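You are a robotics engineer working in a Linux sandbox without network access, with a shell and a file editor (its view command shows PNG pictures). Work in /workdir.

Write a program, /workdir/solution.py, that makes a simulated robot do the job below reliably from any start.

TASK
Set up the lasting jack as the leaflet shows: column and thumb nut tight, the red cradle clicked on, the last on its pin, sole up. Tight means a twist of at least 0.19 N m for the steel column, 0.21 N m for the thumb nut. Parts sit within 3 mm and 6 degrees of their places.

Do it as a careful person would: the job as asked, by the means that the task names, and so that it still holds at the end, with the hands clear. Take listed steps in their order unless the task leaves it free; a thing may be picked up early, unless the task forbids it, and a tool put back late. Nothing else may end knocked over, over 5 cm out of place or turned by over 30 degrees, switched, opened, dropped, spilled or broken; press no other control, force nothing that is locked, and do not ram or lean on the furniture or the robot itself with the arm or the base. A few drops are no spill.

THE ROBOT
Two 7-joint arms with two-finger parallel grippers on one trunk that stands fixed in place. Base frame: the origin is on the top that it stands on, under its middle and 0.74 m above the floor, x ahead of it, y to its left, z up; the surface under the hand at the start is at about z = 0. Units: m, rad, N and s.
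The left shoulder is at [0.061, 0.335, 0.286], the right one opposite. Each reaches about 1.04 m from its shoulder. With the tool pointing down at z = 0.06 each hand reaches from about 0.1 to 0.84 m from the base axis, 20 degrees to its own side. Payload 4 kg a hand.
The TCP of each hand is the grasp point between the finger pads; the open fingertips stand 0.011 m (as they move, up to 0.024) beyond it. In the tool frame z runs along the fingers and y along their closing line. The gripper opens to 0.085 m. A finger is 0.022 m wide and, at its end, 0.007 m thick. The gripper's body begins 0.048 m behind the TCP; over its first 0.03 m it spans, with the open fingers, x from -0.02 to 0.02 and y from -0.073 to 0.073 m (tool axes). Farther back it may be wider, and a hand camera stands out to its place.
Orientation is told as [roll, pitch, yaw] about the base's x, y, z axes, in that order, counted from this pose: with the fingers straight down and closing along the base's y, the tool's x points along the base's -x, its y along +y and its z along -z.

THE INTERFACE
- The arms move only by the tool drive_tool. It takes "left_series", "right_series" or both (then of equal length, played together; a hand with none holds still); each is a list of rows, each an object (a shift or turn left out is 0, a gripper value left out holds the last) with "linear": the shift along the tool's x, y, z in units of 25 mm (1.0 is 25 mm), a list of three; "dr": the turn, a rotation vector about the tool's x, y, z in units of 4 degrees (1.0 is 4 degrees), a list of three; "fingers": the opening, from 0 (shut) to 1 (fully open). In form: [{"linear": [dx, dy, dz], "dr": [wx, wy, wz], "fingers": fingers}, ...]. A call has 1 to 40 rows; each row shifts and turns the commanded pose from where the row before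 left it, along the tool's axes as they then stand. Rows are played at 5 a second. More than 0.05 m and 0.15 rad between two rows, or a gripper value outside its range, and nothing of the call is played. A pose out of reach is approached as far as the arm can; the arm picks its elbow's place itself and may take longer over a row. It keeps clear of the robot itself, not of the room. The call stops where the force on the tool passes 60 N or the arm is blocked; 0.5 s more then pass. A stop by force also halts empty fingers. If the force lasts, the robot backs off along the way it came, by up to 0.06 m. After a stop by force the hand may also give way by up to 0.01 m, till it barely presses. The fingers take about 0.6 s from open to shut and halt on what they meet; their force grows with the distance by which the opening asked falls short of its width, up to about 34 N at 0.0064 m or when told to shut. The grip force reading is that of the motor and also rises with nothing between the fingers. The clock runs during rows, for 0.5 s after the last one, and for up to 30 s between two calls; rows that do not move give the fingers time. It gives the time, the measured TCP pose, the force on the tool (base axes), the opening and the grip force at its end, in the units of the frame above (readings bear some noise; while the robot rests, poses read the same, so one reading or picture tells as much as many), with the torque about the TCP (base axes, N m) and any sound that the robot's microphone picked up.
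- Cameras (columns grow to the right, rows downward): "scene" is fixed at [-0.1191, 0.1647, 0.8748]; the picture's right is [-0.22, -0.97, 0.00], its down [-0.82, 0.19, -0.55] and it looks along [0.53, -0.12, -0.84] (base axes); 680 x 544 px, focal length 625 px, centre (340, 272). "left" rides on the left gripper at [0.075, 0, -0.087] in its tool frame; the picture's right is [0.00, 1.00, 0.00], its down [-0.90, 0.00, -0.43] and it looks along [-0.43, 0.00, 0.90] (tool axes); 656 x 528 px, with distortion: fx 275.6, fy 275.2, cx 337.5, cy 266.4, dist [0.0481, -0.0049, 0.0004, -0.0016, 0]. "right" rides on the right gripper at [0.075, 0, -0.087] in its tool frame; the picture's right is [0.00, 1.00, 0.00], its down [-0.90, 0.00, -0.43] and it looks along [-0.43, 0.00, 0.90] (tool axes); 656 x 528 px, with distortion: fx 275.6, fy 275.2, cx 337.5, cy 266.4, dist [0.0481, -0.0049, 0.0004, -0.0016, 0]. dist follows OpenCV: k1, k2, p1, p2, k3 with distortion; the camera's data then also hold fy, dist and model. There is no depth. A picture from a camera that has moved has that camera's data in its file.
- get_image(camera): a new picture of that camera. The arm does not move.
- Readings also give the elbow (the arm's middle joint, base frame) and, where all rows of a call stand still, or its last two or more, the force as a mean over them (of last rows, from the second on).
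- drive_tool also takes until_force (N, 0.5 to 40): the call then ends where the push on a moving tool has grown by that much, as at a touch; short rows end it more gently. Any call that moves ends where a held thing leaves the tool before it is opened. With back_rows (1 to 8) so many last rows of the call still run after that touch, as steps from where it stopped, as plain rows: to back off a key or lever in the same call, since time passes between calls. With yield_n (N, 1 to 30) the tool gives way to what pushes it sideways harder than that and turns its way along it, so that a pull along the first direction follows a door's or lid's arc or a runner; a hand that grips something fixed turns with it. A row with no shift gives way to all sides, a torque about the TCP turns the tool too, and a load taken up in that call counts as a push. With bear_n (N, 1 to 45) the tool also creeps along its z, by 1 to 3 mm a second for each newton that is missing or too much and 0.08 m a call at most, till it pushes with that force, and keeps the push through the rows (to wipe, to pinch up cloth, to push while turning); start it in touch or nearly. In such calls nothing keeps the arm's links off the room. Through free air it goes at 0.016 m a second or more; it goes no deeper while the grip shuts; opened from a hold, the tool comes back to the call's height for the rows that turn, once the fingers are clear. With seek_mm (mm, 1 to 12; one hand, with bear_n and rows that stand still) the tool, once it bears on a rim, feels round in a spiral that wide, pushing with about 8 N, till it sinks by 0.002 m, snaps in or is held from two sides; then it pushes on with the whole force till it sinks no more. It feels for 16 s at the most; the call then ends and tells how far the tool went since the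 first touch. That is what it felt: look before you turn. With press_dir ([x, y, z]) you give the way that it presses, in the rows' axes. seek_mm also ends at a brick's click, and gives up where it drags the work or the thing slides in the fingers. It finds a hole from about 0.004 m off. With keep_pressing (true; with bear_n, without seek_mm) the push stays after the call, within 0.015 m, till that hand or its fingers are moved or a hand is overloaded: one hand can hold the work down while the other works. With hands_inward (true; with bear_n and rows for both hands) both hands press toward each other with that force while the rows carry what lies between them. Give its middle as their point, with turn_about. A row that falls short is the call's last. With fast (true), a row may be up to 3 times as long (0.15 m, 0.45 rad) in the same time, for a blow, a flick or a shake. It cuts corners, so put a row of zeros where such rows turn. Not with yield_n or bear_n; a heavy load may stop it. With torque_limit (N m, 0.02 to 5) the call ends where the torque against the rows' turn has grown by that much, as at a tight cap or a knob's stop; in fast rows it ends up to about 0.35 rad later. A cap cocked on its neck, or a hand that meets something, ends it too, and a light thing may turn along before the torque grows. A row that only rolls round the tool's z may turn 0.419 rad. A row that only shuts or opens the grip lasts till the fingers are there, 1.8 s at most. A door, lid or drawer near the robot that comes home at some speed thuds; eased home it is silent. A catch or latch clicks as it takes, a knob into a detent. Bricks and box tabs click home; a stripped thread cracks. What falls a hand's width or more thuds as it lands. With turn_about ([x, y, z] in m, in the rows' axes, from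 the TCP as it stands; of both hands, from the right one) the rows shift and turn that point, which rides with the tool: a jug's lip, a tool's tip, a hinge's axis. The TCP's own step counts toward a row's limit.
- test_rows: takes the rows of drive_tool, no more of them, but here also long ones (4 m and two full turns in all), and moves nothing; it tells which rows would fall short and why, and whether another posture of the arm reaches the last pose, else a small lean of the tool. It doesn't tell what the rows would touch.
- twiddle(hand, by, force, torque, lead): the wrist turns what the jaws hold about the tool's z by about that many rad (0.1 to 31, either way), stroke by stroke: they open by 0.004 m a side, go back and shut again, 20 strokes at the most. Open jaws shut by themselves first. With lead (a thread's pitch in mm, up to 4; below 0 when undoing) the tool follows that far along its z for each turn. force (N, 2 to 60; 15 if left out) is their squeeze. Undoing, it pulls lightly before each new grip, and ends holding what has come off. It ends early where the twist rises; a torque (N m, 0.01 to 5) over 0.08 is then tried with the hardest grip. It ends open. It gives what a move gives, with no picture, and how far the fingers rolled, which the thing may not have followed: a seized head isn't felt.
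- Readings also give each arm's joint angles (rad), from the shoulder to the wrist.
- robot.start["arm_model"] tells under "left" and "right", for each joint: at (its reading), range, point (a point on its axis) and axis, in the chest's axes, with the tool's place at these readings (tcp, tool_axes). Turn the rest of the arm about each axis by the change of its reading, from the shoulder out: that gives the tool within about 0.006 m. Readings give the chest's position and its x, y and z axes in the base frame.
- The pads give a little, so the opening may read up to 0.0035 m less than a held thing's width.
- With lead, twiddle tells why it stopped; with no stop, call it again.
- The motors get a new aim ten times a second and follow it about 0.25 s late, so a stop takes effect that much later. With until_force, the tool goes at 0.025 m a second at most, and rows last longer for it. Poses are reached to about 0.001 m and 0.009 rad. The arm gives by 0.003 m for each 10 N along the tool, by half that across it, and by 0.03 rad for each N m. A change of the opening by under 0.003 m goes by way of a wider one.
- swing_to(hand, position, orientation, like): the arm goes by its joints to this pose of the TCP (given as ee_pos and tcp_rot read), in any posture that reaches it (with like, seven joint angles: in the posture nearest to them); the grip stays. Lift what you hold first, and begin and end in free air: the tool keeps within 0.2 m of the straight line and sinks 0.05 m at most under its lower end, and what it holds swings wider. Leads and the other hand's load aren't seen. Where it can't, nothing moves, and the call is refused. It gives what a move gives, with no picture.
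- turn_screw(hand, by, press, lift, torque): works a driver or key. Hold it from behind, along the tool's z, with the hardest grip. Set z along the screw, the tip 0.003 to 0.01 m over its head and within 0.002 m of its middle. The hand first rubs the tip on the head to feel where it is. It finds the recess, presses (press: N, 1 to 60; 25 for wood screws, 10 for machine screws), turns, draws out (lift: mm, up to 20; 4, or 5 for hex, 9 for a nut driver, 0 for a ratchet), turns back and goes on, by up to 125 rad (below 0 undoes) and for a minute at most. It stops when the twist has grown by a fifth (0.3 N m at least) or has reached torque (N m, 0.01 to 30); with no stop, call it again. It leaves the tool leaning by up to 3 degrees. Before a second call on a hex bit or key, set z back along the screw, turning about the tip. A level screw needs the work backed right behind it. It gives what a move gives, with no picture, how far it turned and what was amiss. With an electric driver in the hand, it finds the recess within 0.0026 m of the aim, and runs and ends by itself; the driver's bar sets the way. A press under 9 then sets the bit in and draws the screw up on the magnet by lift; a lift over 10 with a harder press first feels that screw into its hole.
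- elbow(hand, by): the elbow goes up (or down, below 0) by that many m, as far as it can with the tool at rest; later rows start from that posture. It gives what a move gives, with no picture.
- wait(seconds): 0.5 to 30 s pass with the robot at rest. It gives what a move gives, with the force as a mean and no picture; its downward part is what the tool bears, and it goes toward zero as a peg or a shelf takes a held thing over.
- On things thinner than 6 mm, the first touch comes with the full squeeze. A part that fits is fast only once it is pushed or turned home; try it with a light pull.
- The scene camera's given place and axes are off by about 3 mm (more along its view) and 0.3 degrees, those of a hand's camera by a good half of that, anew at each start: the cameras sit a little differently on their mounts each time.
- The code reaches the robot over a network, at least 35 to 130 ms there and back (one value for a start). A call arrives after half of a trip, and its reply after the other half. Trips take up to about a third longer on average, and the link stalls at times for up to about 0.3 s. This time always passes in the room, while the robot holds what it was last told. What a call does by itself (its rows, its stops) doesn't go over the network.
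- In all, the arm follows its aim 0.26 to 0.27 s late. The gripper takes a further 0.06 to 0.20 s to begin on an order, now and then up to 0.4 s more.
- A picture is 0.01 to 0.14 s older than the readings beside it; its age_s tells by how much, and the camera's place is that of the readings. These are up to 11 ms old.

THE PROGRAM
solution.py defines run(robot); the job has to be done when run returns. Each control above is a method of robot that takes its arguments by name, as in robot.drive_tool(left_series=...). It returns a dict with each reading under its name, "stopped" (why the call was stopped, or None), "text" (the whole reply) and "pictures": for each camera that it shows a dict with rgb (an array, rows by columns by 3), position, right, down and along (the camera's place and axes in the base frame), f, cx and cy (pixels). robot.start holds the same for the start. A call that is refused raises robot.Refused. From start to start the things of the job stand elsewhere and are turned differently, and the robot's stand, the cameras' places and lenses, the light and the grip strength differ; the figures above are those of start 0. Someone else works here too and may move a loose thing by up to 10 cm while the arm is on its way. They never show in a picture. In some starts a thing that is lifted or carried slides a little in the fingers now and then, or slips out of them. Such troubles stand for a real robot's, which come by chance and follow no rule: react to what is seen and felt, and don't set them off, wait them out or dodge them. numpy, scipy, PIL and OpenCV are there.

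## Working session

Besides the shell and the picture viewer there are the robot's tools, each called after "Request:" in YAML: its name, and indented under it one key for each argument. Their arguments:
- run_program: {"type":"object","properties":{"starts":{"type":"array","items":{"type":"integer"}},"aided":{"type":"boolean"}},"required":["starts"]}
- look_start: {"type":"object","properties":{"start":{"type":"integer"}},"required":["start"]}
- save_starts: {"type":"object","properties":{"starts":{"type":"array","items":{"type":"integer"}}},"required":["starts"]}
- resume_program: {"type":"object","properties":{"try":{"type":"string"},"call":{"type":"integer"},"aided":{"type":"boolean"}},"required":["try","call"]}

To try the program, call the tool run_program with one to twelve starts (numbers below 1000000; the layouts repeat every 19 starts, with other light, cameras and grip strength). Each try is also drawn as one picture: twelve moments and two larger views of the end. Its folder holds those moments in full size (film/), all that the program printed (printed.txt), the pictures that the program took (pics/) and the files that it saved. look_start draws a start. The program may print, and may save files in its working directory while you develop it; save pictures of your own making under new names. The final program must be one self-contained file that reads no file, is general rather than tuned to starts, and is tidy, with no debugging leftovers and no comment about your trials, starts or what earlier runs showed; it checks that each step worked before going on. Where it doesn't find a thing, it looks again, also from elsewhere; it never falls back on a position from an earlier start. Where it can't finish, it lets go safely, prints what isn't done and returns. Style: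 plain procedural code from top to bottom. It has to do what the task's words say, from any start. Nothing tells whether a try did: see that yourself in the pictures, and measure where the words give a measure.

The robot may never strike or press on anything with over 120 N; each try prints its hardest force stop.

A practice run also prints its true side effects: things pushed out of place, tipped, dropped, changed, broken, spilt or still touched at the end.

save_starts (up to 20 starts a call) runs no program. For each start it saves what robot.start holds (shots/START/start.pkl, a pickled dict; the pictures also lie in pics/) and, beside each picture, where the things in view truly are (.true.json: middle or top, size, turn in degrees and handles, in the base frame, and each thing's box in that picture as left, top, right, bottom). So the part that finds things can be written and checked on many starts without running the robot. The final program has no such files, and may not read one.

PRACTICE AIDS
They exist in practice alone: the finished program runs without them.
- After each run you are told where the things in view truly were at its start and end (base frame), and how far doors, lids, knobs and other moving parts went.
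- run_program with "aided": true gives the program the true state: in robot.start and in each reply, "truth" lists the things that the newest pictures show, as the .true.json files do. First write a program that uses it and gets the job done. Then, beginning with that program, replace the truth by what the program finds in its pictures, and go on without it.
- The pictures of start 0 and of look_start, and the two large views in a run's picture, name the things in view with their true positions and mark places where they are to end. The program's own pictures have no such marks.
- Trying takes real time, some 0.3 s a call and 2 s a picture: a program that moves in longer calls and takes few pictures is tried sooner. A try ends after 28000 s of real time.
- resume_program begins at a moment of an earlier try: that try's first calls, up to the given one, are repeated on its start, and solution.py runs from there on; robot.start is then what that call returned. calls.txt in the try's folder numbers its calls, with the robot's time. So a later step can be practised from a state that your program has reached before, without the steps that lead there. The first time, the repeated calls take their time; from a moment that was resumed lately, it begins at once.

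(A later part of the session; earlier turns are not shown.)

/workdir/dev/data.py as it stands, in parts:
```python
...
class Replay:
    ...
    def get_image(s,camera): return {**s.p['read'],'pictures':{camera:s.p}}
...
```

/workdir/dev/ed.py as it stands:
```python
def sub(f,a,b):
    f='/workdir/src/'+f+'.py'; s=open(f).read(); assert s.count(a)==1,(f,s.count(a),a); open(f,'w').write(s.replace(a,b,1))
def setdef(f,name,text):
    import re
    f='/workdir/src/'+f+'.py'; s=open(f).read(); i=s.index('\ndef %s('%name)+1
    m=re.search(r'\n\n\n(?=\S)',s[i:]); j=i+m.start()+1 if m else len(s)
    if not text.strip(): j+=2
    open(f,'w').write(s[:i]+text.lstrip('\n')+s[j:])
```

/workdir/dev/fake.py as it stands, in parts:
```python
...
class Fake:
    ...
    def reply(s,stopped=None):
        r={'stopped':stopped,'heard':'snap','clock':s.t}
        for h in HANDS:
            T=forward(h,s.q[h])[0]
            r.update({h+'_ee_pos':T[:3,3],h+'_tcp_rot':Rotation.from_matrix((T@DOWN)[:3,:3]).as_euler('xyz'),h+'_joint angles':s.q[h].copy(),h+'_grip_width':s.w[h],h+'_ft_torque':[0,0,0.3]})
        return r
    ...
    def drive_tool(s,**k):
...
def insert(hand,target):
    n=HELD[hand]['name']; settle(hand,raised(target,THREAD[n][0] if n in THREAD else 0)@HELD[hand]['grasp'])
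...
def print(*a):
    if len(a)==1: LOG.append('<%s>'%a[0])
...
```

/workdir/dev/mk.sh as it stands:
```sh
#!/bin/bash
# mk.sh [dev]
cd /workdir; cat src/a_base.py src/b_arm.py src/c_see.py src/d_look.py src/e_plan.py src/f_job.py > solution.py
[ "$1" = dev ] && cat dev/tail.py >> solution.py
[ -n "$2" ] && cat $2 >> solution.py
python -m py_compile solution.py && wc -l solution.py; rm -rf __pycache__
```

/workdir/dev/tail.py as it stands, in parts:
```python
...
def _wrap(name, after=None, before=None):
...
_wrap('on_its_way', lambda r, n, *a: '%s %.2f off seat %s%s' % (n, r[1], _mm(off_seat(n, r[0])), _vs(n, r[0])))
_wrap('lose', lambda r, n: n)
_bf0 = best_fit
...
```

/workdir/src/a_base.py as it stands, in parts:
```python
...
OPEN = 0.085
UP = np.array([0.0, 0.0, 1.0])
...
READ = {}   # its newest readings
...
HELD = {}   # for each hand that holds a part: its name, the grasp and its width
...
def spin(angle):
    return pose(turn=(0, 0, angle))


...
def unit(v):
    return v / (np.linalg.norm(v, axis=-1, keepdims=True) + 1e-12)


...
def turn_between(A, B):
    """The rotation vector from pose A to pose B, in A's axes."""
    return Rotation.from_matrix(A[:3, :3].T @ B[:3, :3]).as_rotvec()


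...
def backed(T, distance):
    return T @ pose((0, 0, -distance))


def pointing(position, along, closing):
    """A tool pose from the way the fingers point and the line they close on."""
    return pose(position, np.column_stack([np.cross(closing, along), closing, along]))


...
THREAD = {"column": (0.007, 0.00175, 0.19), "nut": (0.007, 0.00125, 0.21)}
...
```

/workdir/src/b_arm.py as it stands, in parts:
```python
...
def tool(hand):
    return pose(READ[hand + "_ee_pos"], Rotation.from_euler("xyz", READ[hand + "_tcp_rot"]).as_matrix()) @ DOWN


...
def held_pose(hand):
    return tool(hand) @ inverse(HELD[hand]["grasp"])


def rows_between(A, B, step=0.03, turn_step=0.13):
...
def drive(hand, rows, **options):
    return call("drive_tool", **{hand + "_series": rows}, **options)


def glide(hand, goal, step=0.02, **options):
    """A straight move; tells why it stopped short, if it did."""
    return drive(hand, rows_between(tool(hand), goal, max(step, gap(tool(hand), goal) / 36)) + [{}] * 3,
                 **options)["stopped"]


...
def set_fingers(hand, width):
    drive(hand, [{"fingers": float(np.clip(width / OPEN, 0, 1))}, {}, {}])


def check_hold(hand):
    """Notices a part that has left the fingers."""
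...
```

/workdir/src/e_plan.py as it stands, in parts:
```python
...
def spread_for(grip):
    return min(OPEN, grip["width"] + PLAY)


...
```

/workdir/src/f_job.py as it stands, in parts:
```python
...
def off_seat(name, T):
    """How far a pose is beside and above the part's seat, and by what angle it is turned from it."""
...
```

Request:
resume_program:
  try: "015_start3"
  call: 303

```text
start 3: the program ran to its end; ended at 680 s after 24 calls; force stops 0; side effects: jack nut is still touched; picture: runs/018_start3/film.png
truly, at the start (base frame, m): brass pin middle [0.376, 0.313, 0.026], turned 63.0 degrees; toe slide middle [0.22, -0.21, 0.057], turned -23.0 degrees; black spacer middle [0.426, -0.335, 0.005], turned -105.0 degrees; green last middle [0.252, 0.272, 0.033], turned 157.0 degrees; steel column middle [0.378, 0.059, 0.038], turned -141.0 degrees; thumb nut middle [0.373, -0.062, 0.009], turned 156.0 degrees; toe cradle middle [0.373, -0.144, 0.011], turned 171.0 degrees; pin holder middle [0.38, 0.23, 0.008], turned -85.0 degrees; leaflet middle [0.586, 0.033, 0.133], turned -89.0 degrees
truly, at the end (base frame, m): brass pin middle [0.29, 0.075, 0.097], turned 15.0 degrees; toe slide middle [0.29, -0.058, 0.073], turned -90.0 degrees; black spacer middle [0.289, -0.088, 0.03], turned -60.0 degrees; green last middle [0.252, 0.272, 0.033], turned 157.0 degrees; steel column middle [0.29, 0.075, 0.054], turned -121.0 degrees; thumb nut middle [0.29, -0.088, 0.044], turned 89.0 degrees; toe cradle middle [0.373, -0.144, 0.011], turned 171.0 degrees; leaflet middle [0.586, 0.033, 0.133], turned -89.0 degrees; pin holder middle [0.38, 0.23, 0.008], turned -85.0 degrees
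118.6:-0.03 119.3:-0.10 120.0:-0.21 120.6:-0.16 121.4:-0.23 122.3:-0.31 123.1:-0.26 124.0:-0.15 124.7:-0.20 125.7:-0.20 126.4:-0.21 127.2:-0.12 128.0:-0.25 128.9:-0.09 129.7:-0.17 130.6:-0.02 131.5:-0.12 132.4:-0.05 133.3:-0.10 133.7:-0.17 134.6:-0.16 135.5:-0.09
```

Request:
resume_program:
  try: "015_start1"
  call: 131

```text
start 1: the program ran to its end; ended at 348 s after 24 calls; force stops 0; side effects: jack column is still touched; picture: runs/019_start1/film.png
truly, at the start (base frame, m): brass pin middle [0.301, 0.191, 0.026], turned -93.0 degrees; toe slide middle [0.391, -0.225, 0.057], turned 69.0 degrees; green last middle [0.158, 0.096, 0.033], turned 138.0 degrees; steel column middle [0.15, 0.294, 0.038], turned 25.0 degrees; thumb nut middle [0.409, -0.021, 0.009], turned -84.0 degrees; toe cradle middle [0.251, -0.186, 0.011], turned 144.0 degrees; pin holder middle [0.38, 0.23, 0.008], turned -85.0 degrees; leaflet middle [0.619, -0.025, 0.133], turned -94.0 degrees
truly, at the end (base frame, m): brass pin middle [0.301, 0.191, 0.026], turned -93.0 degrees; toe slide middle [0.391, -0.225, 0.057], turned 69.0 degrees; green last middle [0.158, 0.096, 0.033], turned 138.0 degrees; steel column middle [0.29, 0.075, 0.054], turned 61.0 degrees; thumb nut middle [0.409, -0.021, 0.009], turned -84.0 degrees; toe cradle middle [0.251, -0.186, 0.011], turned 144.0 degrees; pin holder middle [0.38, 0.23, 0.008], turned -85.0 degrees; leaflet middle [0.619, -0.025, 0.133], turned -94.0 degrees
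179.6:-0.33 -179.4:-0.36 -178.8:-0.37 -178.1:-0.32 -177.1:-0.35 -176.5:-0.35 -175.5:-0.28 -174.7:-0.29 -173.9:-0.26 -173.2:-0.27 -172.2:-0.23 -171.6:-0.25 -170.8:-0.25 -169.9:-0.25 -169.0:-0.23 -168.3:-0.19 -167.5:-0.21 -166.6:-0.18 -165.9:-0.16 -165.0:-0.15 -164.3:-0.15 -163.3:-0.14
```

```bash
cd /workdir; for s in 0 1 2 3 5 6 10 13; do grep "torque_limit" runs/015_start$s/log.txt | grep -v STOP | sed -E 's/.* (w[0-9]+)\.[0-9] (g[0-9]+).*/\1\2/' | sort | uniq -c | sort -rn | head -2 | tr '\n' ' '; echo; done; cat > solution.py <<'E'
import numpy as np
def run(robot):
    hand=min(('left','right'),key=lambda h:robot.start[h+'_ee_pos'][2]); part='nut'
    def d(rows,**k): return robot.drive_tool(**{hand+'_series':rows},**k)
    def yaw():
        t=robot.get_image(camera=hand)['truth']; t=t['things'] if isinstance(t,dict) else t
        return [x['yaw'] for x in t if part in x['name']][0]
    def tz(r): return r[hand+'_ft_torque'][2]
    def roll(deg,n): return [{'dr':[0,0,deg/4/n]}]*n
    OP=[{'fingers':0.55}]; SH=[{'fingers':0}]
    d(OP+[{},{}]); print('start',yaw()); d(roll(20,2)+[{}]); d(SH+[{}]); d(roll(-24,12)+[{}]); d(OP+[{},{}]); print('undone',yaw()); d(roll(-20,2)+[{}]); d(SH+[{},{}])
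    out=[]
    for i in range(22):
        r=d(roll(2,1)+[{},{}]); out.append('%.0f/%.0f:%.2f'%(np.degrees(r[hand+'_tcp_rot'][2]),yaw(),tz(r)))
    print(' '.join(out)); d(OP+[{},{}]); d(roll(-44,3)+[{}]); print('after static',yaw())
    for deg,n in ((30,15),(30,15),(30,5),(30,5),(40,2),(40,2),(40,2)):
        d(SH+[{}]); r=d(roll(deg,n)+[{}]); a=yaw(); d(OP+[{},{}]); d(roll(-deg,3)+[{}]); print(deg,n,'T %.2f'%tz(r),a,yaw(),r.get('heard'))
    d(SH+[{},{}]); out=[]
    for i in range(18):
        r=d(roll(-2,1)+[{},{}]); out.append('%.0f/%.0f:%.2f'%(np.degrees(r[hand+'_tcp_rot'][2]),yaw(),tz(r)))
    print(' '.join(out)); d(OP+[{},{}])
    for k in range(2):
        r=robot.twiddle(hand=hand,by=1.5,force=60,torque=0.3); print([l for l in r['text'].split('\n') if not l.startswith(('left','right','chest','clock'))],yaw())
E
```

```text
     10 w31g34      10 w30g34 
     17 w31g29       6 w30g29 
     14 w30g39       7 w31g39 
     15 w31g25      13 w30g25 
     21 w31g42       9 w32g42 
     11 w32g37       8 w32g36 
      5 w31g22       4 w32g22 
     13 w31g27      11 w30g27 
```

Request:
resume_program:
  try: "015_start3"
  call: 303
  aided: true

```text
start 3: the program ran to its end; ended at 788 s after 140 calls; force stops 0; side effects: jack nut is still touched; picture: runs/020_start3/film.png
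truly, at the start (base frame, m): brass pin middle [0.376, 0.313, 0.026], turned 63.0 degrees; toe slide middle [0.22, -0.21, 0.057], turned -23.0 degrees; black spacer middle [0.426, -0.335, 0.005], turned -105.0 degrees; green last middle [0.252, 0.272, 0.033], turned 157.0 degrees; steel column middle [0.378, 0.059, 0.038], turned -141.0 degrees; thumb nut middle [0.373, -0.062, 0.009], turned 156.0 degrees; toe cradle middle [0.373, -0.144, 0.011], turned 171.0 degrees; pin holder middle [0.38, 0.23, 0.008], turned -85.0 degrees; leaflet middle [0.586, 0.033, 0.133], turned -89.0 degrees
truly, at the end (base frame, m): brass pin middle [0.29, 0.075, 0.097], turned 15.0 degrees; toe slide middle [0.29, -0.058, 0.073], turned -89.0 degrees; black spacer middle [0.289, -0.088, 0.03], turned -59.0 degrees; green last middle [0.252, 0.272, 0.033], turned 157.0 degrees; steel column middle [0.29, 0.075, 0.054], turned -121.0 degrees; thumb nut middle [0.29, -0.088, 0.044], turned 75.0 degrees; toe cradle middle [0.373, -0.144, 0.011], turned 171.0 degrees; leaflet middle [0.586, 0.033, 0.133], turned -89.0 degrees; pin holder middle [0.38, 0.23, 0.008], turned -85.0 degrees
start 74.0
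undone 75.0
140/75:0.29 138/75:0.21 136/74:0.17 135/74:0.21 132/74:0.15 130/74:0.03 128/74:0.11 126/74:0.05 124/74:-0.06 122/74:-0.02 120/74:0.18 119/74:0.21 117/74:0.41 115/74:0.33 113/73:0.15 110/73:0.15 108/73:0.16 106/73:0.20 105/73:0.22 102/73:0.19 100/73:0.20 98/73:0.04
after static 73.0
30 15 T 0.32 72.0 72.0 None
30 15 T 0.33 72.0 72.0 None
30 5 T 0.23 72.0 72.0 None
30 5 T 0.28 71.0 71.0 None
40 2 T 0.22 71.0 71.0 None
40 2 T 0.15 71.0 71.0 None
40 2 T 0.00 71.0 71.0 None
144/71:-0.19 146/71:-0.22 147/71:-0.24 150/72:-0.23 151/72:-0.19 154/72:-0.21 156/73:-0.19 157/73:-0.23 159/73:-0.43 161/73:-0.62 162/73:-1.07 163/74:-1.24 165/74:-1.37 167/74:-1.51 169/74:-1.55 170/75:-1.69 172/74:-1.83 174/74:-1.83
['fingers rolled: 0.716', 'strokes: 1', 'stopped: the grip shut on nothing'] 75.0
['fingers rolled: 0.0', 'strokes: 0', 'stopped: the jaws are shut, and hold nothing'] 75.0
```

```bash
cd /workdir; cat > /tmp/e.py <<'E'
import sys; sys.path.insert(0,'/workdir/dev')
from ed import *
setdef('f_job','screw_down','''
def screw_down(hand, target, stroke):
    """Screws the held part home stroke by stroke; tells whether it bore the twist that counts as tight."""
    grip = HELD[hand]
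    travel_left, pitch, tight = THREAD[grip["name"]]
    start = pointing(np.r_[target[:2, 3], tool(hand)[2, 3]], -UP, unit(tool(hand)[:3, 1] * (1, 1, 0)))
    lowest = start[2, 3] - min(travel_left, max(0.0, off_seat(grip["name"], held_pose(hand))[1]) + 0.001)
    snug = 0.12  # a twist that the free thread doesn't take

    def twist():
        check_hold(hand)
        return READ[hand + "_ft_torque"][2]

    def reach_back():
        here = tool(hand)
        back = rows_between(here, here @ spin(turn_between(here, start)[2]), turn_step=0.4)
        drive(hand, [{"fingers": spread_for(grip) / OPEN}] + back + [{}] * 2)
        glide(hand, start)

    def run_down():
        """A quick stroke; tells whether it met resistance."""
        reach_back()
        end = backed(start, -0.0005 - pitch * stroke / (2 * np.pi)) @ spin(stroke)
        rows = [{"fingers": 0}] + rows_between(start, end, turn_step=0.35) + [{}]
        stopped = drive(hand, rows, torque_limit=0.25)["stopped"]
        start[2, 3] = max(lowest, start[2, 3] - pitch * abs(turn_between(start, tool(hand))[2]) / (2 * np.pi))
        return twist() > snug or stopped

    def tighten():
        """A stroke in small steps, from which the hand doesn't spring back; gives the most twist read at rest."""
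        reach_back()
        set_fingers(hand, 0)
        most = 0.0
        for _ in range(9):
            if most < tight + 0.12:
                drive(hand, rows_between(start, start @ spin(0.085), turn_step=0.045) + [{}])
                most = max(most, twist())
        return most

    borne = []
    for _ in range(int(1.5 * travel_left / pitch * 2 * np.pi / stroke) + 6):
        if borne and borne[-1] > snug or run_down():
            borne.append(tighten())
            if max(borne) > tight + 0.12 or sum(most > snug for most in borne) > 4:
                break
    return max(borne, default=0) > tight + 0.05
''')
E
python /tmp/e.py; sed -i "s/h+'_ft_torque':\[0,0,0.3\]/h+'_ft_torque':[0,0,0.4]/" dev/fake.py; python - <<'E'
s=open('/workdir/dev/tail.py').read()
s=s.replace("_wrap('lose',","_wrap('look_at_load', lambda r, h: len(r))\n_wrap('lose',")
open('/workdir/dev/tail.py','w').write(s)
E
(timeout 500 python dev/fake.py 0 1 2 3 4 5 6 7 8 9 > /tmp/f1.txt 2>&1 & timeout 500 python dev/fake.py 10 11 12 13 14 15 16 17 18 > /tmp/f2.txt 2>&1; wait); cat /tmp/f1.txt /tmp/f2.txt | sed 's/<The jack is set up.>/OK/; s/ s2.1//; s/ s1.6//' | cut -c1-200; dev/mk.sh dev
```

```text
0 col:R0/33 pin:L0/9 sli:R6/18 spa:R0/26 nut:R6/32 cra:R0/22 las:L0/55 las:R90/54 OK | sim 360 cpu 25
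1 col:R20/33 PUT col:R0/33 pin:R0/9 sli:R0/18 spa:R0/26 nut:R0/32 cra:L0/22 las:R0/55 las:L90/54 OK | sim 371 cpu 35
2 col:R0/33 pin:R0/9 sli:L0/18 spa:L0/26 nut:L6/32 cra:L0/22 las:R11/55 las:L96/54 OK | sim 343 cpu 22
3 col:R0/33 pin:L0/9 sli:L0/18 spa:R0/26 nut:R0/32 cra:R0/22 las:R0/55 las:L90/54 OK | sim 337 cpu 17
4 col:R0/33 pin:R0/9 sli:R0/18 spa:R0/26 nut:R0/32 cra:R0/22 las:L11/55 las:R96/54 OK | sim 344 cpu 14
5 col:R0/33 pin:R0/9 sli:R0/18 spa:R0/26 nut:L0/32 cra:L0/22 las:R11/54 las:L86/55 OK | sim 352 cpu 17
6 col:R0/33 pin:R0/9 sli:R0/18 spa:L0/26 nut:L0/32 cra:L0/22 las:L0/55 las:R90/54 OK | sim 330 cpu 17
7 col:R0/33 pin:R0/9 sli:R0/18 spa:L0/26 nut:R0/32 cra:R0/22 las:L0/55 las:R90/54 OK | sim 349 cpu 24
8 col:R0/33 pin:R0/9 sli:L0/18 spa:L0/26 nut:L0/32 cra:L0/58 las:L0/55 las:R90/54 OK | sim 338 cpu 20
9 col:R0/33 pin:R0/9 sli:R0/18 spa:R0/26 nut:R0/32 cra:L0/22 las:L0/55 las:R90/54 OK | sim 334 cpu 20
10 col:R0/33 pin:R11/9 sli:L0/18 spa:R11/26 nut:L0/32 cra:L0/22 las:L0/55 las:R90/54 OK | sim 369 cpu 21
11 col:R0/33 pin:R0/9 sli:L0/18 spa:L6/26 nut:L0/32 cra:L0/22 las:L0/55 las:R90/54 OK | sim 332 cpu 19
12 col:R0/33 pin:R0/9 sli:R0/18 spa:R0/26 nut:R0/32 cra:R0/22 las:R0/55 las:L90/54 OK | sim 307 cpu 16
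13 col:R0/33 pin:R11/9 sli:R0/18 spa:R0/26 nut:R0/32 cra:R0/22 las:R37/55 las:L77/54 OK | sim 348 cpu 16
14 col:R0/33 pin:R0/9 sli:R11/18 spa:R0/26 nut:L0/32 cra:L0/22 las:R0/55 las:L90/54 OK | sim 348 cpu 18
15 col:R6/33 pin:R0/9 sli:R0/18 spa:L0/26 nut:L0/32 cra:L0/22 las:L0/55 las:R90/54 OK | sim 345 cpu 15
16 col:R0/33 pin:R0/9 sli:R0/18 spa:R0/26 nut:R0/32 cra:L0/22 las:R0/55 las:L90/54 OK | sim 345 cpu 17
17 col:R0/33 pin:R0/9 sli:R0/18 spa:R0/26 nut:R0/32 cra:L0/22 las:R0/55 las:L90/54 OK | sim 353 cpu 17
18 col:R0/33 pin:R0/9 sli:R0/18 spa:R0/26 nut:R0/32 cra:R37/58 PUT cra:R0/22 las:L0/55 las:R90/54 OK | sim 357 cpu 23
2008 solution.py
```

```bash
cd /workdir; ls; wc -l src/* ; cat dev/mk.sh
```

```text
dev
pics
runs
shots
solution.py
src
start0
  239 src/a_base.py
  386 src/b_arm.py
  420 src/c_see.py
  207 src/d_look.py
  285 src/e_plan.py
  380 src/f_job.py
 1917 total
#!/bin/bash
# mk.sh [dev]
cd /workdir; cat src/a_base.py src/b_arm.py src/c_see.py src/d_look.py src/e_plan.py src/f_job.py > solution.py
[ "$1" = dev ] && cat dev/tail.py >> solution.py
[ -n "$2" ] && cat $2 >> solution.py
python -m py_compile solution.py && wc -l solution.py; rm -rf __pycache__
```

```bash
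cd /workdir; cat src/a_base* src/b_arm*
```

```text
"""Sets up the lasting jack: column, pin, slide, spacer, nut, cradle, last.

Lengths are in m, except in the drawings of the parts (mm). Poses are 4 x 4
matrices. A grasp is the pose of the tool in the frame of the part it holds.
"""
from functools import lru_cache
from itertools import islice, product

import cv2
import numpy as np
from scipy.spatial import ConvexHull
from scipy.spatial.transform import Rotation

HANDS = ("left", "right")
OTHER = {"left": "right", "right": "left"}
SIDE = {"left": 1, "right": -1}
OPEN = 0.085
UP = np.array([0.0, 0.0, 1.0])
RANDOM = np.random.default_rng(0)

LINK = {}   # the robot
READ = {}   # its newest readings
ARM = {}    # the kinematics of each arm
MOUNT = {}  # each camera's deviation from its given place
ROOM = {}   # the bench's outline, the wall, the colour of the wood
WHERE = {}  # the pose of each thing that lies or is fitted somewhere
HELD = {}   # for each hand that holds a part: its name, the grasp and its width
MISSING = {}  # parts that are to be searched for, with the place to begin at
DONE = []   # the parts that are fitted and checked
HEARD = []  # the sounds picked up while working on the present part
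SETBACKS = []  # what went wrong with the present part


class Trouble(Exception):
    """A step did not work out; the text says why."""


# ---------------------------------------------------------------- poses

def pose(position=(0, 0, 0), turn=(0, 0, 0)):
    """A pose from a position and a rotation vector or matrix."""
    T = np.eye(4)
    T[:3, :3] = turn if np.ndim(turn) == 2 else cv2.Rodrigues(np.array(turn, float))[0]
    T[:3, 3] = position
    return T


def spin(angle):
    return pose(turn=(0, 0, angle))


def inverse(T):
    return pose(-T[:3, 3] @ T[:3, :3], T[:3, :3].T)


def apply(T, points):
    return np.asarray(points) @ T[:3, :3].T + T[:3, 3]


def unit(v):
    return v / (np.linalg.norm(v, axis=-1, keepdims=True) + 1e-12)


def squared_up(R):
    u, _, vt = np.linalg.svd(R)
    return u @ vt


def turn_between(A, B):
    """The rotation vector from pose A to pose B, in A's axes."""
    return Rotation.from_matrix(A[:3, :3].T @ B[:3, :3]).as_rotvec()


def gap(A, B):
    return np.linalg.norm(A[:3, 3] - B[:3, 3])


def raised(T, height):
    return pose((0, 0, height)) @ T


def backed(T, distance):
    return T @ pose((0, 0, -distance))


def pointing(position, along, closing):
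    """A tool pose from the way the fingers point and the line they close on."""
    return pose(position, np.column_stack([np.cross(closing, along), closing, along]))


DOWN = pose(turn=np.diag([-1.0, 1.0, -1.0]))


# ---------------------------------------------------------------- the things

def lathe(profile, at=(0, 0), sides=24):
    a = np.arange(sides) * 2 * np.pi / sides
    return np.array([np.c_[at[0] + r * np.cos(a), at[1] + r * np.sin(a), np.full(sides, z)]
                     for r, z in profile])


def block(x0, x1, y0, y1, z0, z1):
    return np.array([[(x0, y0, z), (x1, y0, z), (x1, y1, z), (x0, y1, z)] for z in (z0, z1)], float)


def rounded_slab(half_x, half_y, radius, height):
    a = np.concatenate([np.linspace(0, np.pi / 2, 5) + k * np.pi / 2 for k in range(4)])
    corner = np.repeat([(1, 1), (-1, 1), (-1, -1), (1, -1)], 5, 0) * (half_x - radius, half_y - radius)
    outline = corner + radius * np.c_[np.cos(a), np.sin(a)]
    return np.array([np.c_[outline, np.full(20, z)] for z in (0, height)])


def last_body():
    # Cross sections from heel to toe: x, middle y, sole z, top z, four half widths going up.
    sections = [
        (-77.3, 0.5, 3.8, 22.0, 4.7, 4.0, 3.0, 2.0), (-74, 1.0, 0.7, 44.3, 14.9, 10.5, 6.1, 2.3),
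        (-69, 1.0, 0.3, 61.8, 20.5, 15.7, 8.5, 3.9), (-61, 1.0, 0.3, 66.0, 25.8, 20.0, 10.5, 7.7),
        (-45, 0.4, 0.3, 66.0, 26.8, 20.2, 12.4, 8.7), (-20, 0.0, 0.3, 66.0, 25.8, 20.3, 12.0, 7.0),
        (-8, 0.0, 0.3, 60.4, 26.6, 20.4, 13.4, 6.3), (6, 0.1, 0.0, 48.5, 28.9, 24.0, 14.5, 5.7),
        (20, 0.5, 0.0, 37.6, 31.5, 27.7, 16.7, 5.3), (36, 0.8, 0.0, 31.2, 33.2, 31.3, 18.4, 5.6),
        (52, 1.6, 0.0, 26.5, 30.6, 29.4, 17.8, 5.7), (64, 1.8, 0.6, 24.0, 25.6, 24.5, 15.8, 4.8),
        (72, 2.3, 2.3, 20.6, 17.5, 17.5, 12.2, 4.2), (77.4, 2.3, 7.9, 15.1, 6.3, 5.7, 2.4, 2.2)]
    rings = []
    for x, y, sole, top, w0, w1, w2, w3 in sections:
        height = top - sole
        welt = min(7, 0.3 * height)
        half = np.array([(0.85 * w0, 0), (0.97 * w0, 0.35 * welt), (w0, welt),
                         (w1, welt + 0.45 * (height - welt)), (w2, welt + 0.85 * (height - welt)), (w3, height)])
        rings.append(np.c_[np.full(12, x), np.vstack([half, half[::-1] * (-1, 1)]) + (y, sole)])
    return np.array(rings)


def cradle_body():
    stations = [(-29, 22), (-27, 22), (-20, 16), (20, 16), (27, 22), (29, 22)]
    return np.array([[(-11, y, 0), (-11, y, z), (11, y, z), (11, y, 0)] for y, z in stations], float)


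def leaflet_body():
    return np.array([[(x, -96, 0), (x, 96, 0), (x, 55, 265)] for x in (-210, 210)], float)


def bore(radius, at, z):
    """The mouth of a hole, drawn as a thin disc."""
    return lathe([(radius, z), (radius, z + 0.05)], at, 16)


def make_model(colour, solids, round_=False, smooth=False):
    """A mesh of stacked rings, with samples of its edges and of its skin."""
    vertices, faces, boxes, count = [], [], [], 0
    for rings in solids:
        m, n = rings.shape[:2]
        i = np.arange(n)
        j = (i + 1) % n
        for a in count + n * np.arange(m - 1):
            faces += [np.c_[a + i, a + j, a + n + j], np.c_[a + i, a + n + j, a + n + i]]
        end = count + m * n
        faces += [np.c_[count + j, count + i, np.full(n, end)], np.c_[end - n + i, end - n + j, np.full(n, end + 1)]]
        v = np.vstack([rings.reshape(-1, 3), rings[0].mean(0), rings[-1].mean(0)]) / 1000
        vertices.append(v)
        boxes.append((pose((v.max(0) + v.min(0)) / 2), np.ptp(v, axis=0) / 2))
        count = end + 2
    V, F = np.vstack(vertices), np.vstack(faces)
    corners = V[F]
    cross = np.cross(corners[:, 1] - corners[:, 0], corners[:, 2] - corners[:, 0])
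    normals, areas = unit(cross), np.linalg.norm(cross, axis=1) / 2
    size = np.ptp(V, axis=0).max()

    owner = {(f[k], f[(k + 1) % 3]): i for i, f in enumerate(F) for k in range(3)}
    edges = []
    for (a, b), f in owner.items():
        g = owner[b, a]
        if a < b and normals[f] @ normals[g] < 0.99999:
            n = max(1, round(np.linalg.norm(V[a] - V[b]) / (0.0012 + size / 50)))
            edges += [(*(V[a] + (V[b] - V[a]) * (k + 0.5) / n), *unit(V[b] - V[a]), f, g) for k in range(n)]
    edges = np.array(edges)
    pair = edges[:, 6:].astype(int)
    crease = ((normals[pair[:, 0]] * normals[pair[:, 1]]).sum(1) < 0.88) & (not smooth)

    n = int(np.clip(areas.sum() / 0.004 ** 2, 200, 2000))
    on_face = RANDOM.choice(len(F), n, p=areas / areas.sum())
    skin = (corners[on_face] * RANDOM.dirichlet((1, 1, 1), n)[:, :, None]).sum(1)
    cloud = np.vstack([edges[:, :3], skin])
    cloud = cloud[np.unique(np.round(cloud / 0.003), axis=0, return_index=True)[1]]
    volumes = np.linalg.det(corners)
    return dict(colour=colour, round=round_, size=size, vertices=V, corners=corners, normals=normals, boxes=boxes,
                edge=edges[:, :3], tangent=edges[:, 3:6], pair=pair, crease=crease, skin=skin, on_face=on_face,
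                cloud=cloud, centre=volumes @ corners.sum(1) / 4 / volumes.sum())


PLATE_HALF, PLATE_TOP = np.array([0.125, 0.05]), 0.016
SHORT_STUD, LONG_STUD, POST = -75.0, 88.0, 21.5
LAST_HOLE = (-41.6, 1.2, 66.0)
MODEL = {
    "plate": make_model("blue", [
        rounded_slab(124.8, 49.9, 12, 15.8), block(13, 103, 15.6, 23, 16, 20.3), block(13, 103, -23, -15.6, 16, 20.3),
        lathe([(6, 16), (6, 27), (5, 28)], (SHORT_STUD, 0), 12), lathe([(4, 16), (4, 44), (3, 45)], (LONG_STUD, 0), 12)]
        + [bore(4.7, (x, y), 16.85) for x in (-110, 110) for y in (-38, 38)]),
    "leaflet": make_model("paper", [leaflet_body()]),
    "holder": make_model("pine", [block(-30, 30, -30, 30, 0, 16), block(-7, 7, -7, 7, 16, 16.05)]),
    "column": make_model("steel", [lathe([(16, 0), (16, 51), (16.3, 52), (16.3, 75), (6, 75), (6, 55)])], True),
    "pin": make_model("brass", [lathe([(5.7, 0), (5.7, 20), (12.5, 20), (12.5, 28), (4.7, 28), (4.7, 50.5),
                                       (3.2, 52)])], True),
    "slide": make_model("steel", [block(-50, 50, -15, 15, 0, 10), block(-44, -26, -9, 9, 10, 104.5),
                                  block(-40, -30, -5, 5, 104.5, 113), bore(4.5, (31.5, 0), 10)]),
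    "spacer": make_model("black", [lathe([(4.4, 4.4), (4.4, 0), (12.9, 0), (12.9, 9), (4.4, 9), (4.4, 4.6)])], True),
    "nut": make_model("brass", [lathe([(4.3, 8.9), (4.3, 0), (10, 0), (10, 6), (15.7, 6), (15.7, 18), (4.3, 18),
                                       (4.3, 9.1)])], True),
    "cradle": make_model("red", [cradle_body()]),
    "last": make_model("green", [last_body(), bore(5.5, LAST_HOLE[:2], 66.05)], smooth=True),
}

ORDER = ("column", "pin", "slide", "spacer", "nut", "cradle", "last")


def in_plate(x, y, z, turn=(0, 0, 0)):
    return pose(np.array([x, y, z]) / 1000, turn)


# Each part's place on the plate, and how far above that it first meets what it goes onto.
SEAT = {"column": in_plate(SHORT_STUD, 0, 16), "pin": in_plate(SHORT_STUD, 0, 71),
        "slide": in_plate(POST + 35, 0, 16), "spacer": in_plate(LONG_STUD, 0, 26), "nut": in_plate(LONG_STUD, 0, 35),
        "cradle": in_plate(POST, 0, 120.5),
        "last": in_plate(SHORT_STUD - LAST_HOLE[0], LAST_HOLE[1], 99 + LAST_HOLE[2], (np.pi, 0, 0))}
ENTRY = {"column": 0.012, "pin": 0.020, "slide": 0.029, "spacer": 0.019, "nut": 0.010, "cradle": 0.0085, "last": 0.024}
# For the threaded parts: how far they screw down, their pitch, and the twist that counts as tight.
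THREAD = {"column": (0.007, 0.00175, 0.19), "nut": (0.007, 0.00125, 0.21)}


def seat(name):
    return WHERE["plate"] @ SEAT[name]


def symmetries(name):
    turns = 24 if MODEL[name]["round"] else 2 if name == "cradle" else 1
    return [spin(2 * np.pi * k / turns) for k in range(turns)]


def centre(name, T):
    return apply(T, MODEL[name]["centre"])


# ---------------------------------------------------------------- kinematics

PARKED = np.array([0, -0.3, 0, 1.3, 0, 1.1, 0])  # the posture in which an idle arm is out of the way


def learn_arms(start):
    chest = np.array(start["chest position"])
    for hand in HANDS:
        given = start["arm_model"][hand]
        arm = ARM[hand] = dict(at=np.array(given["at"]), range=np.array(given["range"]),
                               points=np.array(given["point"]) + chest, axes=unit(np.array(given["axis"])),
                               tool=pose(given["tcp"] + chest, squared_up(np.transpose(given["tool_axes"]))))
        T, points, axes = forward(hand, np.zeros(7))
        arm.update(signs=np.sign(axes.sum(1)), shoulder=points[1], upright=T[:3, :3],
                   lengths=np.diff([points[1, 2], points[3, 2], points[5, 2], T[2, 3]]))


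def forward(hand, q):
    """The tool's pose at these joint angles, and each joint's point and axis."""
    arm = ARM[hand]
    R, shift = np.eye(3), np.zeros(3)
    points, axes = np.zeros((7, 3)), np.zeros((7, 3))
    for i in range(7):
        points[i], axes[i] = R @ arm["points"][i] + shift, R @ arm["axes"][i]
        R = R @ cv2.Rodrigues(arm["axes"][i] * (q[i] - arm["at"][i]))[0]
        shift = points[i] - R @ arm["points"][i]
    return pose(shift, R) @ arm["tool"], points, axes


def follow(hand, q, goal):
    """The posture that the arm takes when it is driven from q to a pose close by."""
    for _ in range(3):
        T, points, axes = forward(hand, q)
        error = np.r_[goal[:3, 3] - T[:3, 3], cv2.Rodrigues(goal[:3, :3] @ T[:3, :3].T)[0].ravel()]
        J = np.r_[np.cross(axes, T[:3, 3] - points).T, axes.T]
        q = q + J.T @ np.linalg.solve(J @ J.T + 1e-5 * np.eye(6), error)
    return q


def within_range(hand, q, spare=0.06):
    low, high = ARM[hand]["range"].T
    return bool(np.all(q > low + spare) and np.all(q < high - spare) and q[3] > 0.3)


def zyz(R, sign):
    return [np.arctan2(sign * R[1, 2], sign * R[0, 2]), sign * np.arccos(np.clip(R[2, 2], -1, 1)),
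            np.arctan2(sign * R[2, 1], -sign * R[2, 0])]


def postures(hand, goal, swivels=(0.0, 0.3, -0.3, 0.65, -0.65)):
    """Yields elbow-up postures that reach the pose, the most natural first."""
    arm = ARM[hand]
    upper, fore, reach = arm["lengths"]
    wrist = goal[:3, 3] - reach * goal[:3, 2] - arm["shoulder"]
    span = np.linalg.norm(wrist)
    if not 0.25 < span < upper + fore - 0.008:
        return
    way = wrist / span
    along = (upper ** 2 - fore ** 2 + span ** 2) / (2 * span)
    top = unit(UP - way * way[2]) * np.sqrt(upper ** 2 - along ** 2)
    for swivel in swivels:
        elbow = along * way + top * np.cos(swivel) + np.cross(way, top) * np.sin(swivel) * SIDE[hand]
        z, f = elbow / upper, (wrist - elbow) / fore
        y = unit(np.cross(z, f))
        shoulder = min((zyz(np.column_stack([np.cross(y, z), y, z]), s) for s in (1, -1)), key=lambda a: abs(a[2]))
        rest = np.array([np.cross(y, f), y, f]) @ goal[:3, :3] @ arm["upright"].T
        q = np.r_[shoulder, np.arccos(z @ f), zyz(rest, 1)] * arm["signs"]
        if within_range(hand, q):
            q = follow(hand, q, goal)
            if within_range(hand, q):
                yield q


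# ---------------------------------------------------------------- clearance

def fingertip(width):
    """How far the fingertips stand beyond the TCP at this opening."""
    return 0.024 - 0.057 + np.sqrt(0.057 ** 2 - (width / 2 - 0.005) ** 2)


@lru_cache
def hand_boxes(width):
    """The hand as boxes in the tool frame: pose, half sizes and padding of each."""
    y, z = width / 2, fingertip(width)
    bars = [((y + 0.004, z), (y + 0.004, z - 0.012), 0.011, 0.004, 0.0),
            ((y + 0.0075, z - 0.010), (y + 0.0075, z - 0.042), 0.011, 0.0075, 0.0),
            ((y + 0.004, z - 0.047), (y + 0.032, z - 0.047), 0.018, 0.007, 0.001),
            ((y + 0.026, z - 0.048), (0.062, -0.078), 0.018, 0.007, 0.002),
            ((y + 0.010, z - 0.046), (0.016, -0.084), 0.018, 0.005, 0.001)]
    boxes = []
    for a, b, half_x, thick, padding in bars:
        for side in (1, -1):
            a3, b3 = np.array([0, side * a[0], a[1]]), np.array([0, side * b[0], b[1]])
            along = unit(b3 - a3)
            boxes.append((pointing((a3 + b3) / 2, along, np.array([0, along[2], -along[1]])),
                          (half_x, thick, np.linalg.norm(b3 - a3) / 2), padding))
    return boxes + [(pose(middle), half, padding) for middle, half, padding in [
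        ((0, 0, -0.075), (0.019, 0.030, 0.026), 0.001), ((0, 0, -0.088), (0.018, 0.066, 0.012), 0.003),
        ((0.021, 0, -0.099), (0.077, 0.018, 0.019), 0.004), ((0.050, 0, -0.150), (0.033, 0.047, 0.014), 0.004),
        ((0, 0, -0.205), (0, 0, 0.090), 0.046)]]


def part_boxes(name, grasp):
    return [(inverse(grasp) @ T, half, 0.0) for T, half in MODEL[name]["boxes"]]


def pack(boxes):
    return tuple(np.array(column, float) for column in zip(*boxes))


def beads(a, b, radius, step=0.03):
    """A rod as a row of balls (x, y, z, radius)."""
    line = np.linspace(a, b, int(np.linalg.norm(np.subtract(a, b)) / step) + 2)
    return np.c_[line, np.full(len(line), radius)]


def as_balls(points, radius=0.0):
    return np.c_[points, np.full(len(points), radius)]


def stand_balls():
    """The pole with its bracket and the feet of the arms."""
    rods = [beads((0, 0, 0), (0, 0, 0.035), 0.048, 0.01), beads((0, 0, 0.09), (-0.16, 0, 0.72), 0.02, 0.02),
            beads((-0.16, 0, 0.72), (-0.16, 0, 0.85), 0.022), beads((-0.17, 0, 0.88), (-0.11, 0, 0.88), 0.075)]
    rods += [beads((-0.105, y, 0.088), (0.06, y, 0.088), 0.014, 0.01) for y in (-0.017, 0, 0.017)]
    for hand in HANDS:
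        x, y, z = ARM[hand]["shoulder"]
        rods += [beads((x, y, 0), (x, y, 0.17), 0.05, 0.02), beads((x, y, 0.2), (x, y, z), 0.062),
                 beads((x - 0.022, y, 0), (x - 0.022, y, 0.1), 0.042, 0.02)]
    return np.vstack(rods)


def limb_balls(points):
    elbow = points[3]
    return np.vstack([beads(0.6 * points[1] + 0.4 * elbow, elbow, 0.06), beads(elbow, points[5], 0.055)])


def hand_balls(T, width):
    balls = []
    for box, half, padding in hand_boxes(width):
        grid = np.meshgrid(*[np.linspace(-h, h, int(np.ceil(h / 0.006)) + 1) for h in half])
        balls.append(as_balls(apply(T @ box, np.reshape(grid, (3, -1)).T), padding))
    return np.vstack(balls)


def arm_balls(hand, q, width):
    """A whole arm with its hand, as an obstacle."""
    T, points, _ = forward(hand, q)
    return np.vstack([limb_balls(points), beads(points[1], points[3], 0.06), hand_balls(T, width)])


def obstacles(hand, without=(), other_arm=None):
    """Everything that this hand must keep clear of, as balls; the other arm as it stands or as given."""
    other = OTHER[hand]
    balls = [stand_balls(), arm_balls(other, joints(other), opening(other)) if other_arm is None else other_arm]
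    for name, T in WHERE.items():
        if name not in without:
            balls.append(as_balls(apply(T, MODEL[name]["cloud"]), 0.012 if name == "leaflet" else 0.0005))
    if other in HELD and HELD[other]["name"] not in without:
        balls.append(as_balls(apply(held_pose(other), MODEL[HELD[other]["name"]]["cloud"])))
    return np.asfortranarray(np.vstack(balls))


def box_gap(T, packed, balls):
    """The least distance, up to 0.04, between boxes that ride on the pose T and the balls."""
    frames, halves, paddings = packed
    local = T[:3, :3].T @ balls.T[:3] - (T[:3, 3] @ T[:3, :3])[:, None]
    extent = np.einsum("bij,bj->bi", np.abs(frames[:, :3, :3]), halves) + paddings[:, None]
    low, high = (frames[:, :3, 3] - extent).min(0), (frames[:, :3, 3] + extent).max(0)
    near = np.maximum(low[:, None] - local, local - high[:, None]).max(0) - balls[:, 3] < 0.04
    if not near.any():
        return 0.04
    inside = frames[:, :3, :3].transpose(0, 2, 1) @ (local[:, near] - frames[:, :3, 3:])
    beyond = np.abs(inside) - halves[:, :, None]
    distance = np.sqrt((np.maximum(beyond, 0) ** 2).sum(1)) + np.minimum(beyond.max(1), 0)
    return min(0.04, (distance - paddings[:, None] - balls[near, 3]).min())


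def lowest_point(T, packed, plane):
    """How far the boxes stay in front of a plane."""
    frames, halves, paddings = packed
    world = T @ frames
    height = world[:, :3, 3] @ plane[:3] + plane[3]
    return (height - (np.abs(plane[:3] @ world[:, :3, :3]) * halves).sum(1) - paddings).min()


def arm_gap(hand, q, packed, balls):
    """The least distance from the hand or its arm to anything else."""
    T, points, _ = forward(hand, q)
    shoulder = beads(points[1], 0.3 * points[1] + 0.7 * points[3], 0.055)
    least = min(box_gap(T, packed, balls), box_gap(T, packed, shoulder),
                *(lowest_point(T, packed, plane) for plane in ROOM["planes"]))
    for a, b, radius in ((0.6 * points[1] + 0.4 * points[3], points[3], 0.06), (points[3], points[5], 0.055)):
        high = balls[balls[:, 2] + balls[:, 3] > min(a[2], b[2]) - radius - 0.04].T
        offsets = high[:3] - a[:, None]
        offsets -= np.outer(b - a, np.clip((b - a) @ offsets / ((b - a) @ (b - a)), 0, 1))
        distance = np.sqrt((offsets ** 2).sum(0)) - high[3]
        ends = ROOM["planes"] @ np.array([[*a, 1], [*b, 1]]).T
        least = min(least, distance.min(initial=1) - radius, ends.min() - radius)
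    return least


def carried_boxes(hand):
    load = part_boxes(HELD[hand]["name"], HELD[hand]["grasp"]) if hand in HELD else []
    return pack(hand_boxes(opening(hand)) + load)


def between(A, B, step, turn_step):
    """Evenly spaced poses after A, up to and with B."""
    turn = turn_between(A, B)
    n = int(max(1, np.ceil(gap(A, B) / step), np.ceil(np.linalg.norm(turn) / turn_step)))
    return [pose(A[:3, 3] + (B[:3, 3] - A[:3, 3]) * s, (A @ pose(turn=turn * s))[:3, :3])
            for s in np.arange(1, n + 1) / n]


def drivable(hand, q, goals, packed, balls, margin):
    """The posture after straight moves through the goals, or None if they can't be made."""
    for goal in goals:
        for T in between(forward(hand, q)[0], goal, 0.02, 0.2):
            q = follow(hand, q, T)
            if not within_range(hand, q, 0.03) or gap(forward(hand, q)[0], T) > 0.002:
                return None
            if arm_gap(hand, q, packed, balls) < margin:
                return None
    return q


def sweep(a, b):
    """About how far the hand moves between two postures."""
    return np.abs(b - a) @ (0.5, 0.6, 0.4, 0.5, 0.25, 0.3, 0.12)


def route(hand, start, goal, packed, balls):
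    """Postures that lead from start to goal with room to spare, or None."""
    ends = [(forward(hand, q)[0], arm_gap(hand, q, packed, balls) - 0.002) for q in (start, goal)]

    def roomy(q):
        T = forward(hand, q)[0]
        return arm_gap(hand, q, packed, balls) >= min([0.02] + [room + 0.12 * gap(T, end) for end, room in ends])

    def free(a, b):
        n = int(sweep(a, b) / 0.025) + 2
        return all(roomy(a + (b - a) * i / n) for i in sorted(range(1, n + 1), key=lambda i: i % 4))

    def over(q, height):
        T = forward(hand, q)[0]
        for _ in range(int(max(0, height - T[2, 3]) / 0.02)):
            T = raised(T, 0.02)
            higher = follow(hand, q, T)
            if not within_range(hand, higher):
                break
            q = higher
        return q

    def straightened(path):
        k = next((k for k in range(len(path) - 1, 1, -1) if free(path[0], path[k])), 1)
        return [path[k]] + (straightened(path[k:]) if k < len(path) - 1 else [])

    if free(start, goal):
        return [goal]
    for height in (0.13, 0.2, 0.28, 0.38):
        a, b = over(start, height), over(goal, height)
        if free(a, b) and free(start, a) and free(goal, b):
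            return [a, b, goal]
    # Failing that, paths branch out at random from both ends until two of them can be joined.
    trees = [[[q]] + [[q, up] for up in (over(q, 0.2), over(q, 0.3)) if free(q, up)] for q in (start, goal)]
    for attempt in range(3000):
        growing, others = trees[attempt % 2], trees[1 - attempt % 2]
        aim = (start + goal + PARKED) / 3 + RANDOM.normal(size=7) * (0.9, 0.5, 0.5, 0.5, 0.7, 0.6, 1.5)
        path = min(growing, key=lambda p: sweep(p[-1], aim))
        q = path[-1] + (aim - path[-1]) * min(1, RANDOM.uniform(0.03, 0.3) / sweep(path[-1], aim))
        place = forward(hand, q)[0][:3, 3]
        if within_range(hand, q) and (hand not in HELD or on_bench(place) and place[2] < 0.5) and free(path[-1], q):
            growing.append(path + [q])
            partner = min(others, key=lambda p: sweep(p[-1], q))
            if free(q, partner[-1]):
                return straightened((path + [q] + partner[::-1])[::-1 if attempt % 2 else 1])
    return None


# ---------------------------------------------------------------- moving

def call(control, **arguments):
    try:
        reply = getattr(LINK["robot"], control)(**arguments)
    except LINK["robot"].Refused as refusal:
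        raise Trouble(f"{control} was refused: {refusal}") from refusal
    READ.update(reply)
    HEARD.extend(reply["heard"].split(", ") if reply.get("heard") else [])
    return reply


def tool(hand):
    return pose(READ[hand + "_ee_pos"], Rotation.from_euler("xyz", READ[hand + "_tcp_rot"]).as_matrix()) @ DOWN


def joints(hand):
    return np.array(READ[hand + "_joint angles"])


def opening(hand):
    return float(np.clip(READ[hand + "_grip_width"], 0, OPEN))


def held_pose(hand):
    return tool(hand) @ inverse(HELD[hand]["grasp"])


def rows_between(A, B, step=0.03, turn_step=0.13):
    rows = []
    for T in between(A, B, step, turn_step):
        rows.append({"linear": (apply(inverse(A), T[:3, 3]) / 0.025).tolist(),
                     "dr": (turn_between(A, T) / np.radians(4)).tolist()})
        A = T
    return rows


def drive(hand, rows, **options):
    return call("drive_tool", **{hand + "_series": rows}, **options)


def glide(hand, goal, step=0.02, **options):
    """A straight move; tells why it stopped short, if it did."""
    return drive(hand, rows_between(tool(hand), goal, max(step, gap(tool(hand), goal) / 36)) + [{}] * 3,
                 **options)["stopped"]


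def settle(hand, goal, tolerance=0.0004):
    """Brings the tool to the pose as exactly as the arm allows; tells whether nothing was in its way."""
    for _ in range(5):
        stopped = glide(hand, goal, until_force=6)
        check_hold(hand)
        error = apply(inverse(goal), tool(hand)[:3, 3]) * (1, 1, 0.4)
        if stopped or np.linalg.norm(error) < tolerance and np.linalg.norm(turn_between(tool(hand), goal)) < 0.008:
            break
    return gap(tool(hand), goal) < 0.003


def set_fingers(hand, width):
    drive(hand, [{"fingers": float(np.clip(width / OPEN, 0, 1))}, {}, {}])


def check_hold(hand):
    """Notices a part that has left the fingers."""
    if hand in HELD and opening(hand) < 0.55 * HELD[hand]["width"]:
        name, where = HELD[hand]["name"], held_pose(hand)
        del HELD[hand]
        MISSING[name] = where[:3, 3] * (1, 1, 0)
        raise Trouble(f"the {name} slipped out of the fingers")


def swing(hand, goal, hop_size=1.0):
    """Goes to a posture along the straight line between the joint angles."""
    start = joints(hand)
    hops = int(np.ceil((np.abs(goal - start) / (0.8, 0.6, 0.8, 0.7, 1.0, 0.9, 2.6)).max() / hop_size))
    for hop in range(1, hops + 1):
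        q = start + (goal - start) * hop / hops
        T = forward(hand, q)[0]
        try:
            stopped = call("swing_to", hand=hand, position=T[:3, 3].tolist(), like=q.tolist(),
                           orientation=Rotation.from_matrix((T @ DOWN)[:3, :3]).as_euler("xyz").tolist())["stopped"]
        except Trouble:
            if hop_size < 0.2:
                raise
            swing(hand, goal, hop_size / 2.5)
            return
        check_hold(hand)
        if stopped:
            raise Trouble(f"the {hand} arm was stopped on its way: {stopped}")


def travel(hand, goal):
    """Takes the arm to a posture, round whatever is in between."""
    stops = route(hand, joints(hand), goal, carried_boxes(hand), obstacles(hand))
    if stops is None:
        raise Trouble(f"there is no free way for the {hand} arm")
    for q in stops:
        if np.abs(q - joints(hand)).max() > 0.04:
            swing(hand, q)


def park(hand):
    if np.abs(joints(hand) - PARKED).max() > 0.15:
        travel(hand, PARKED)
```

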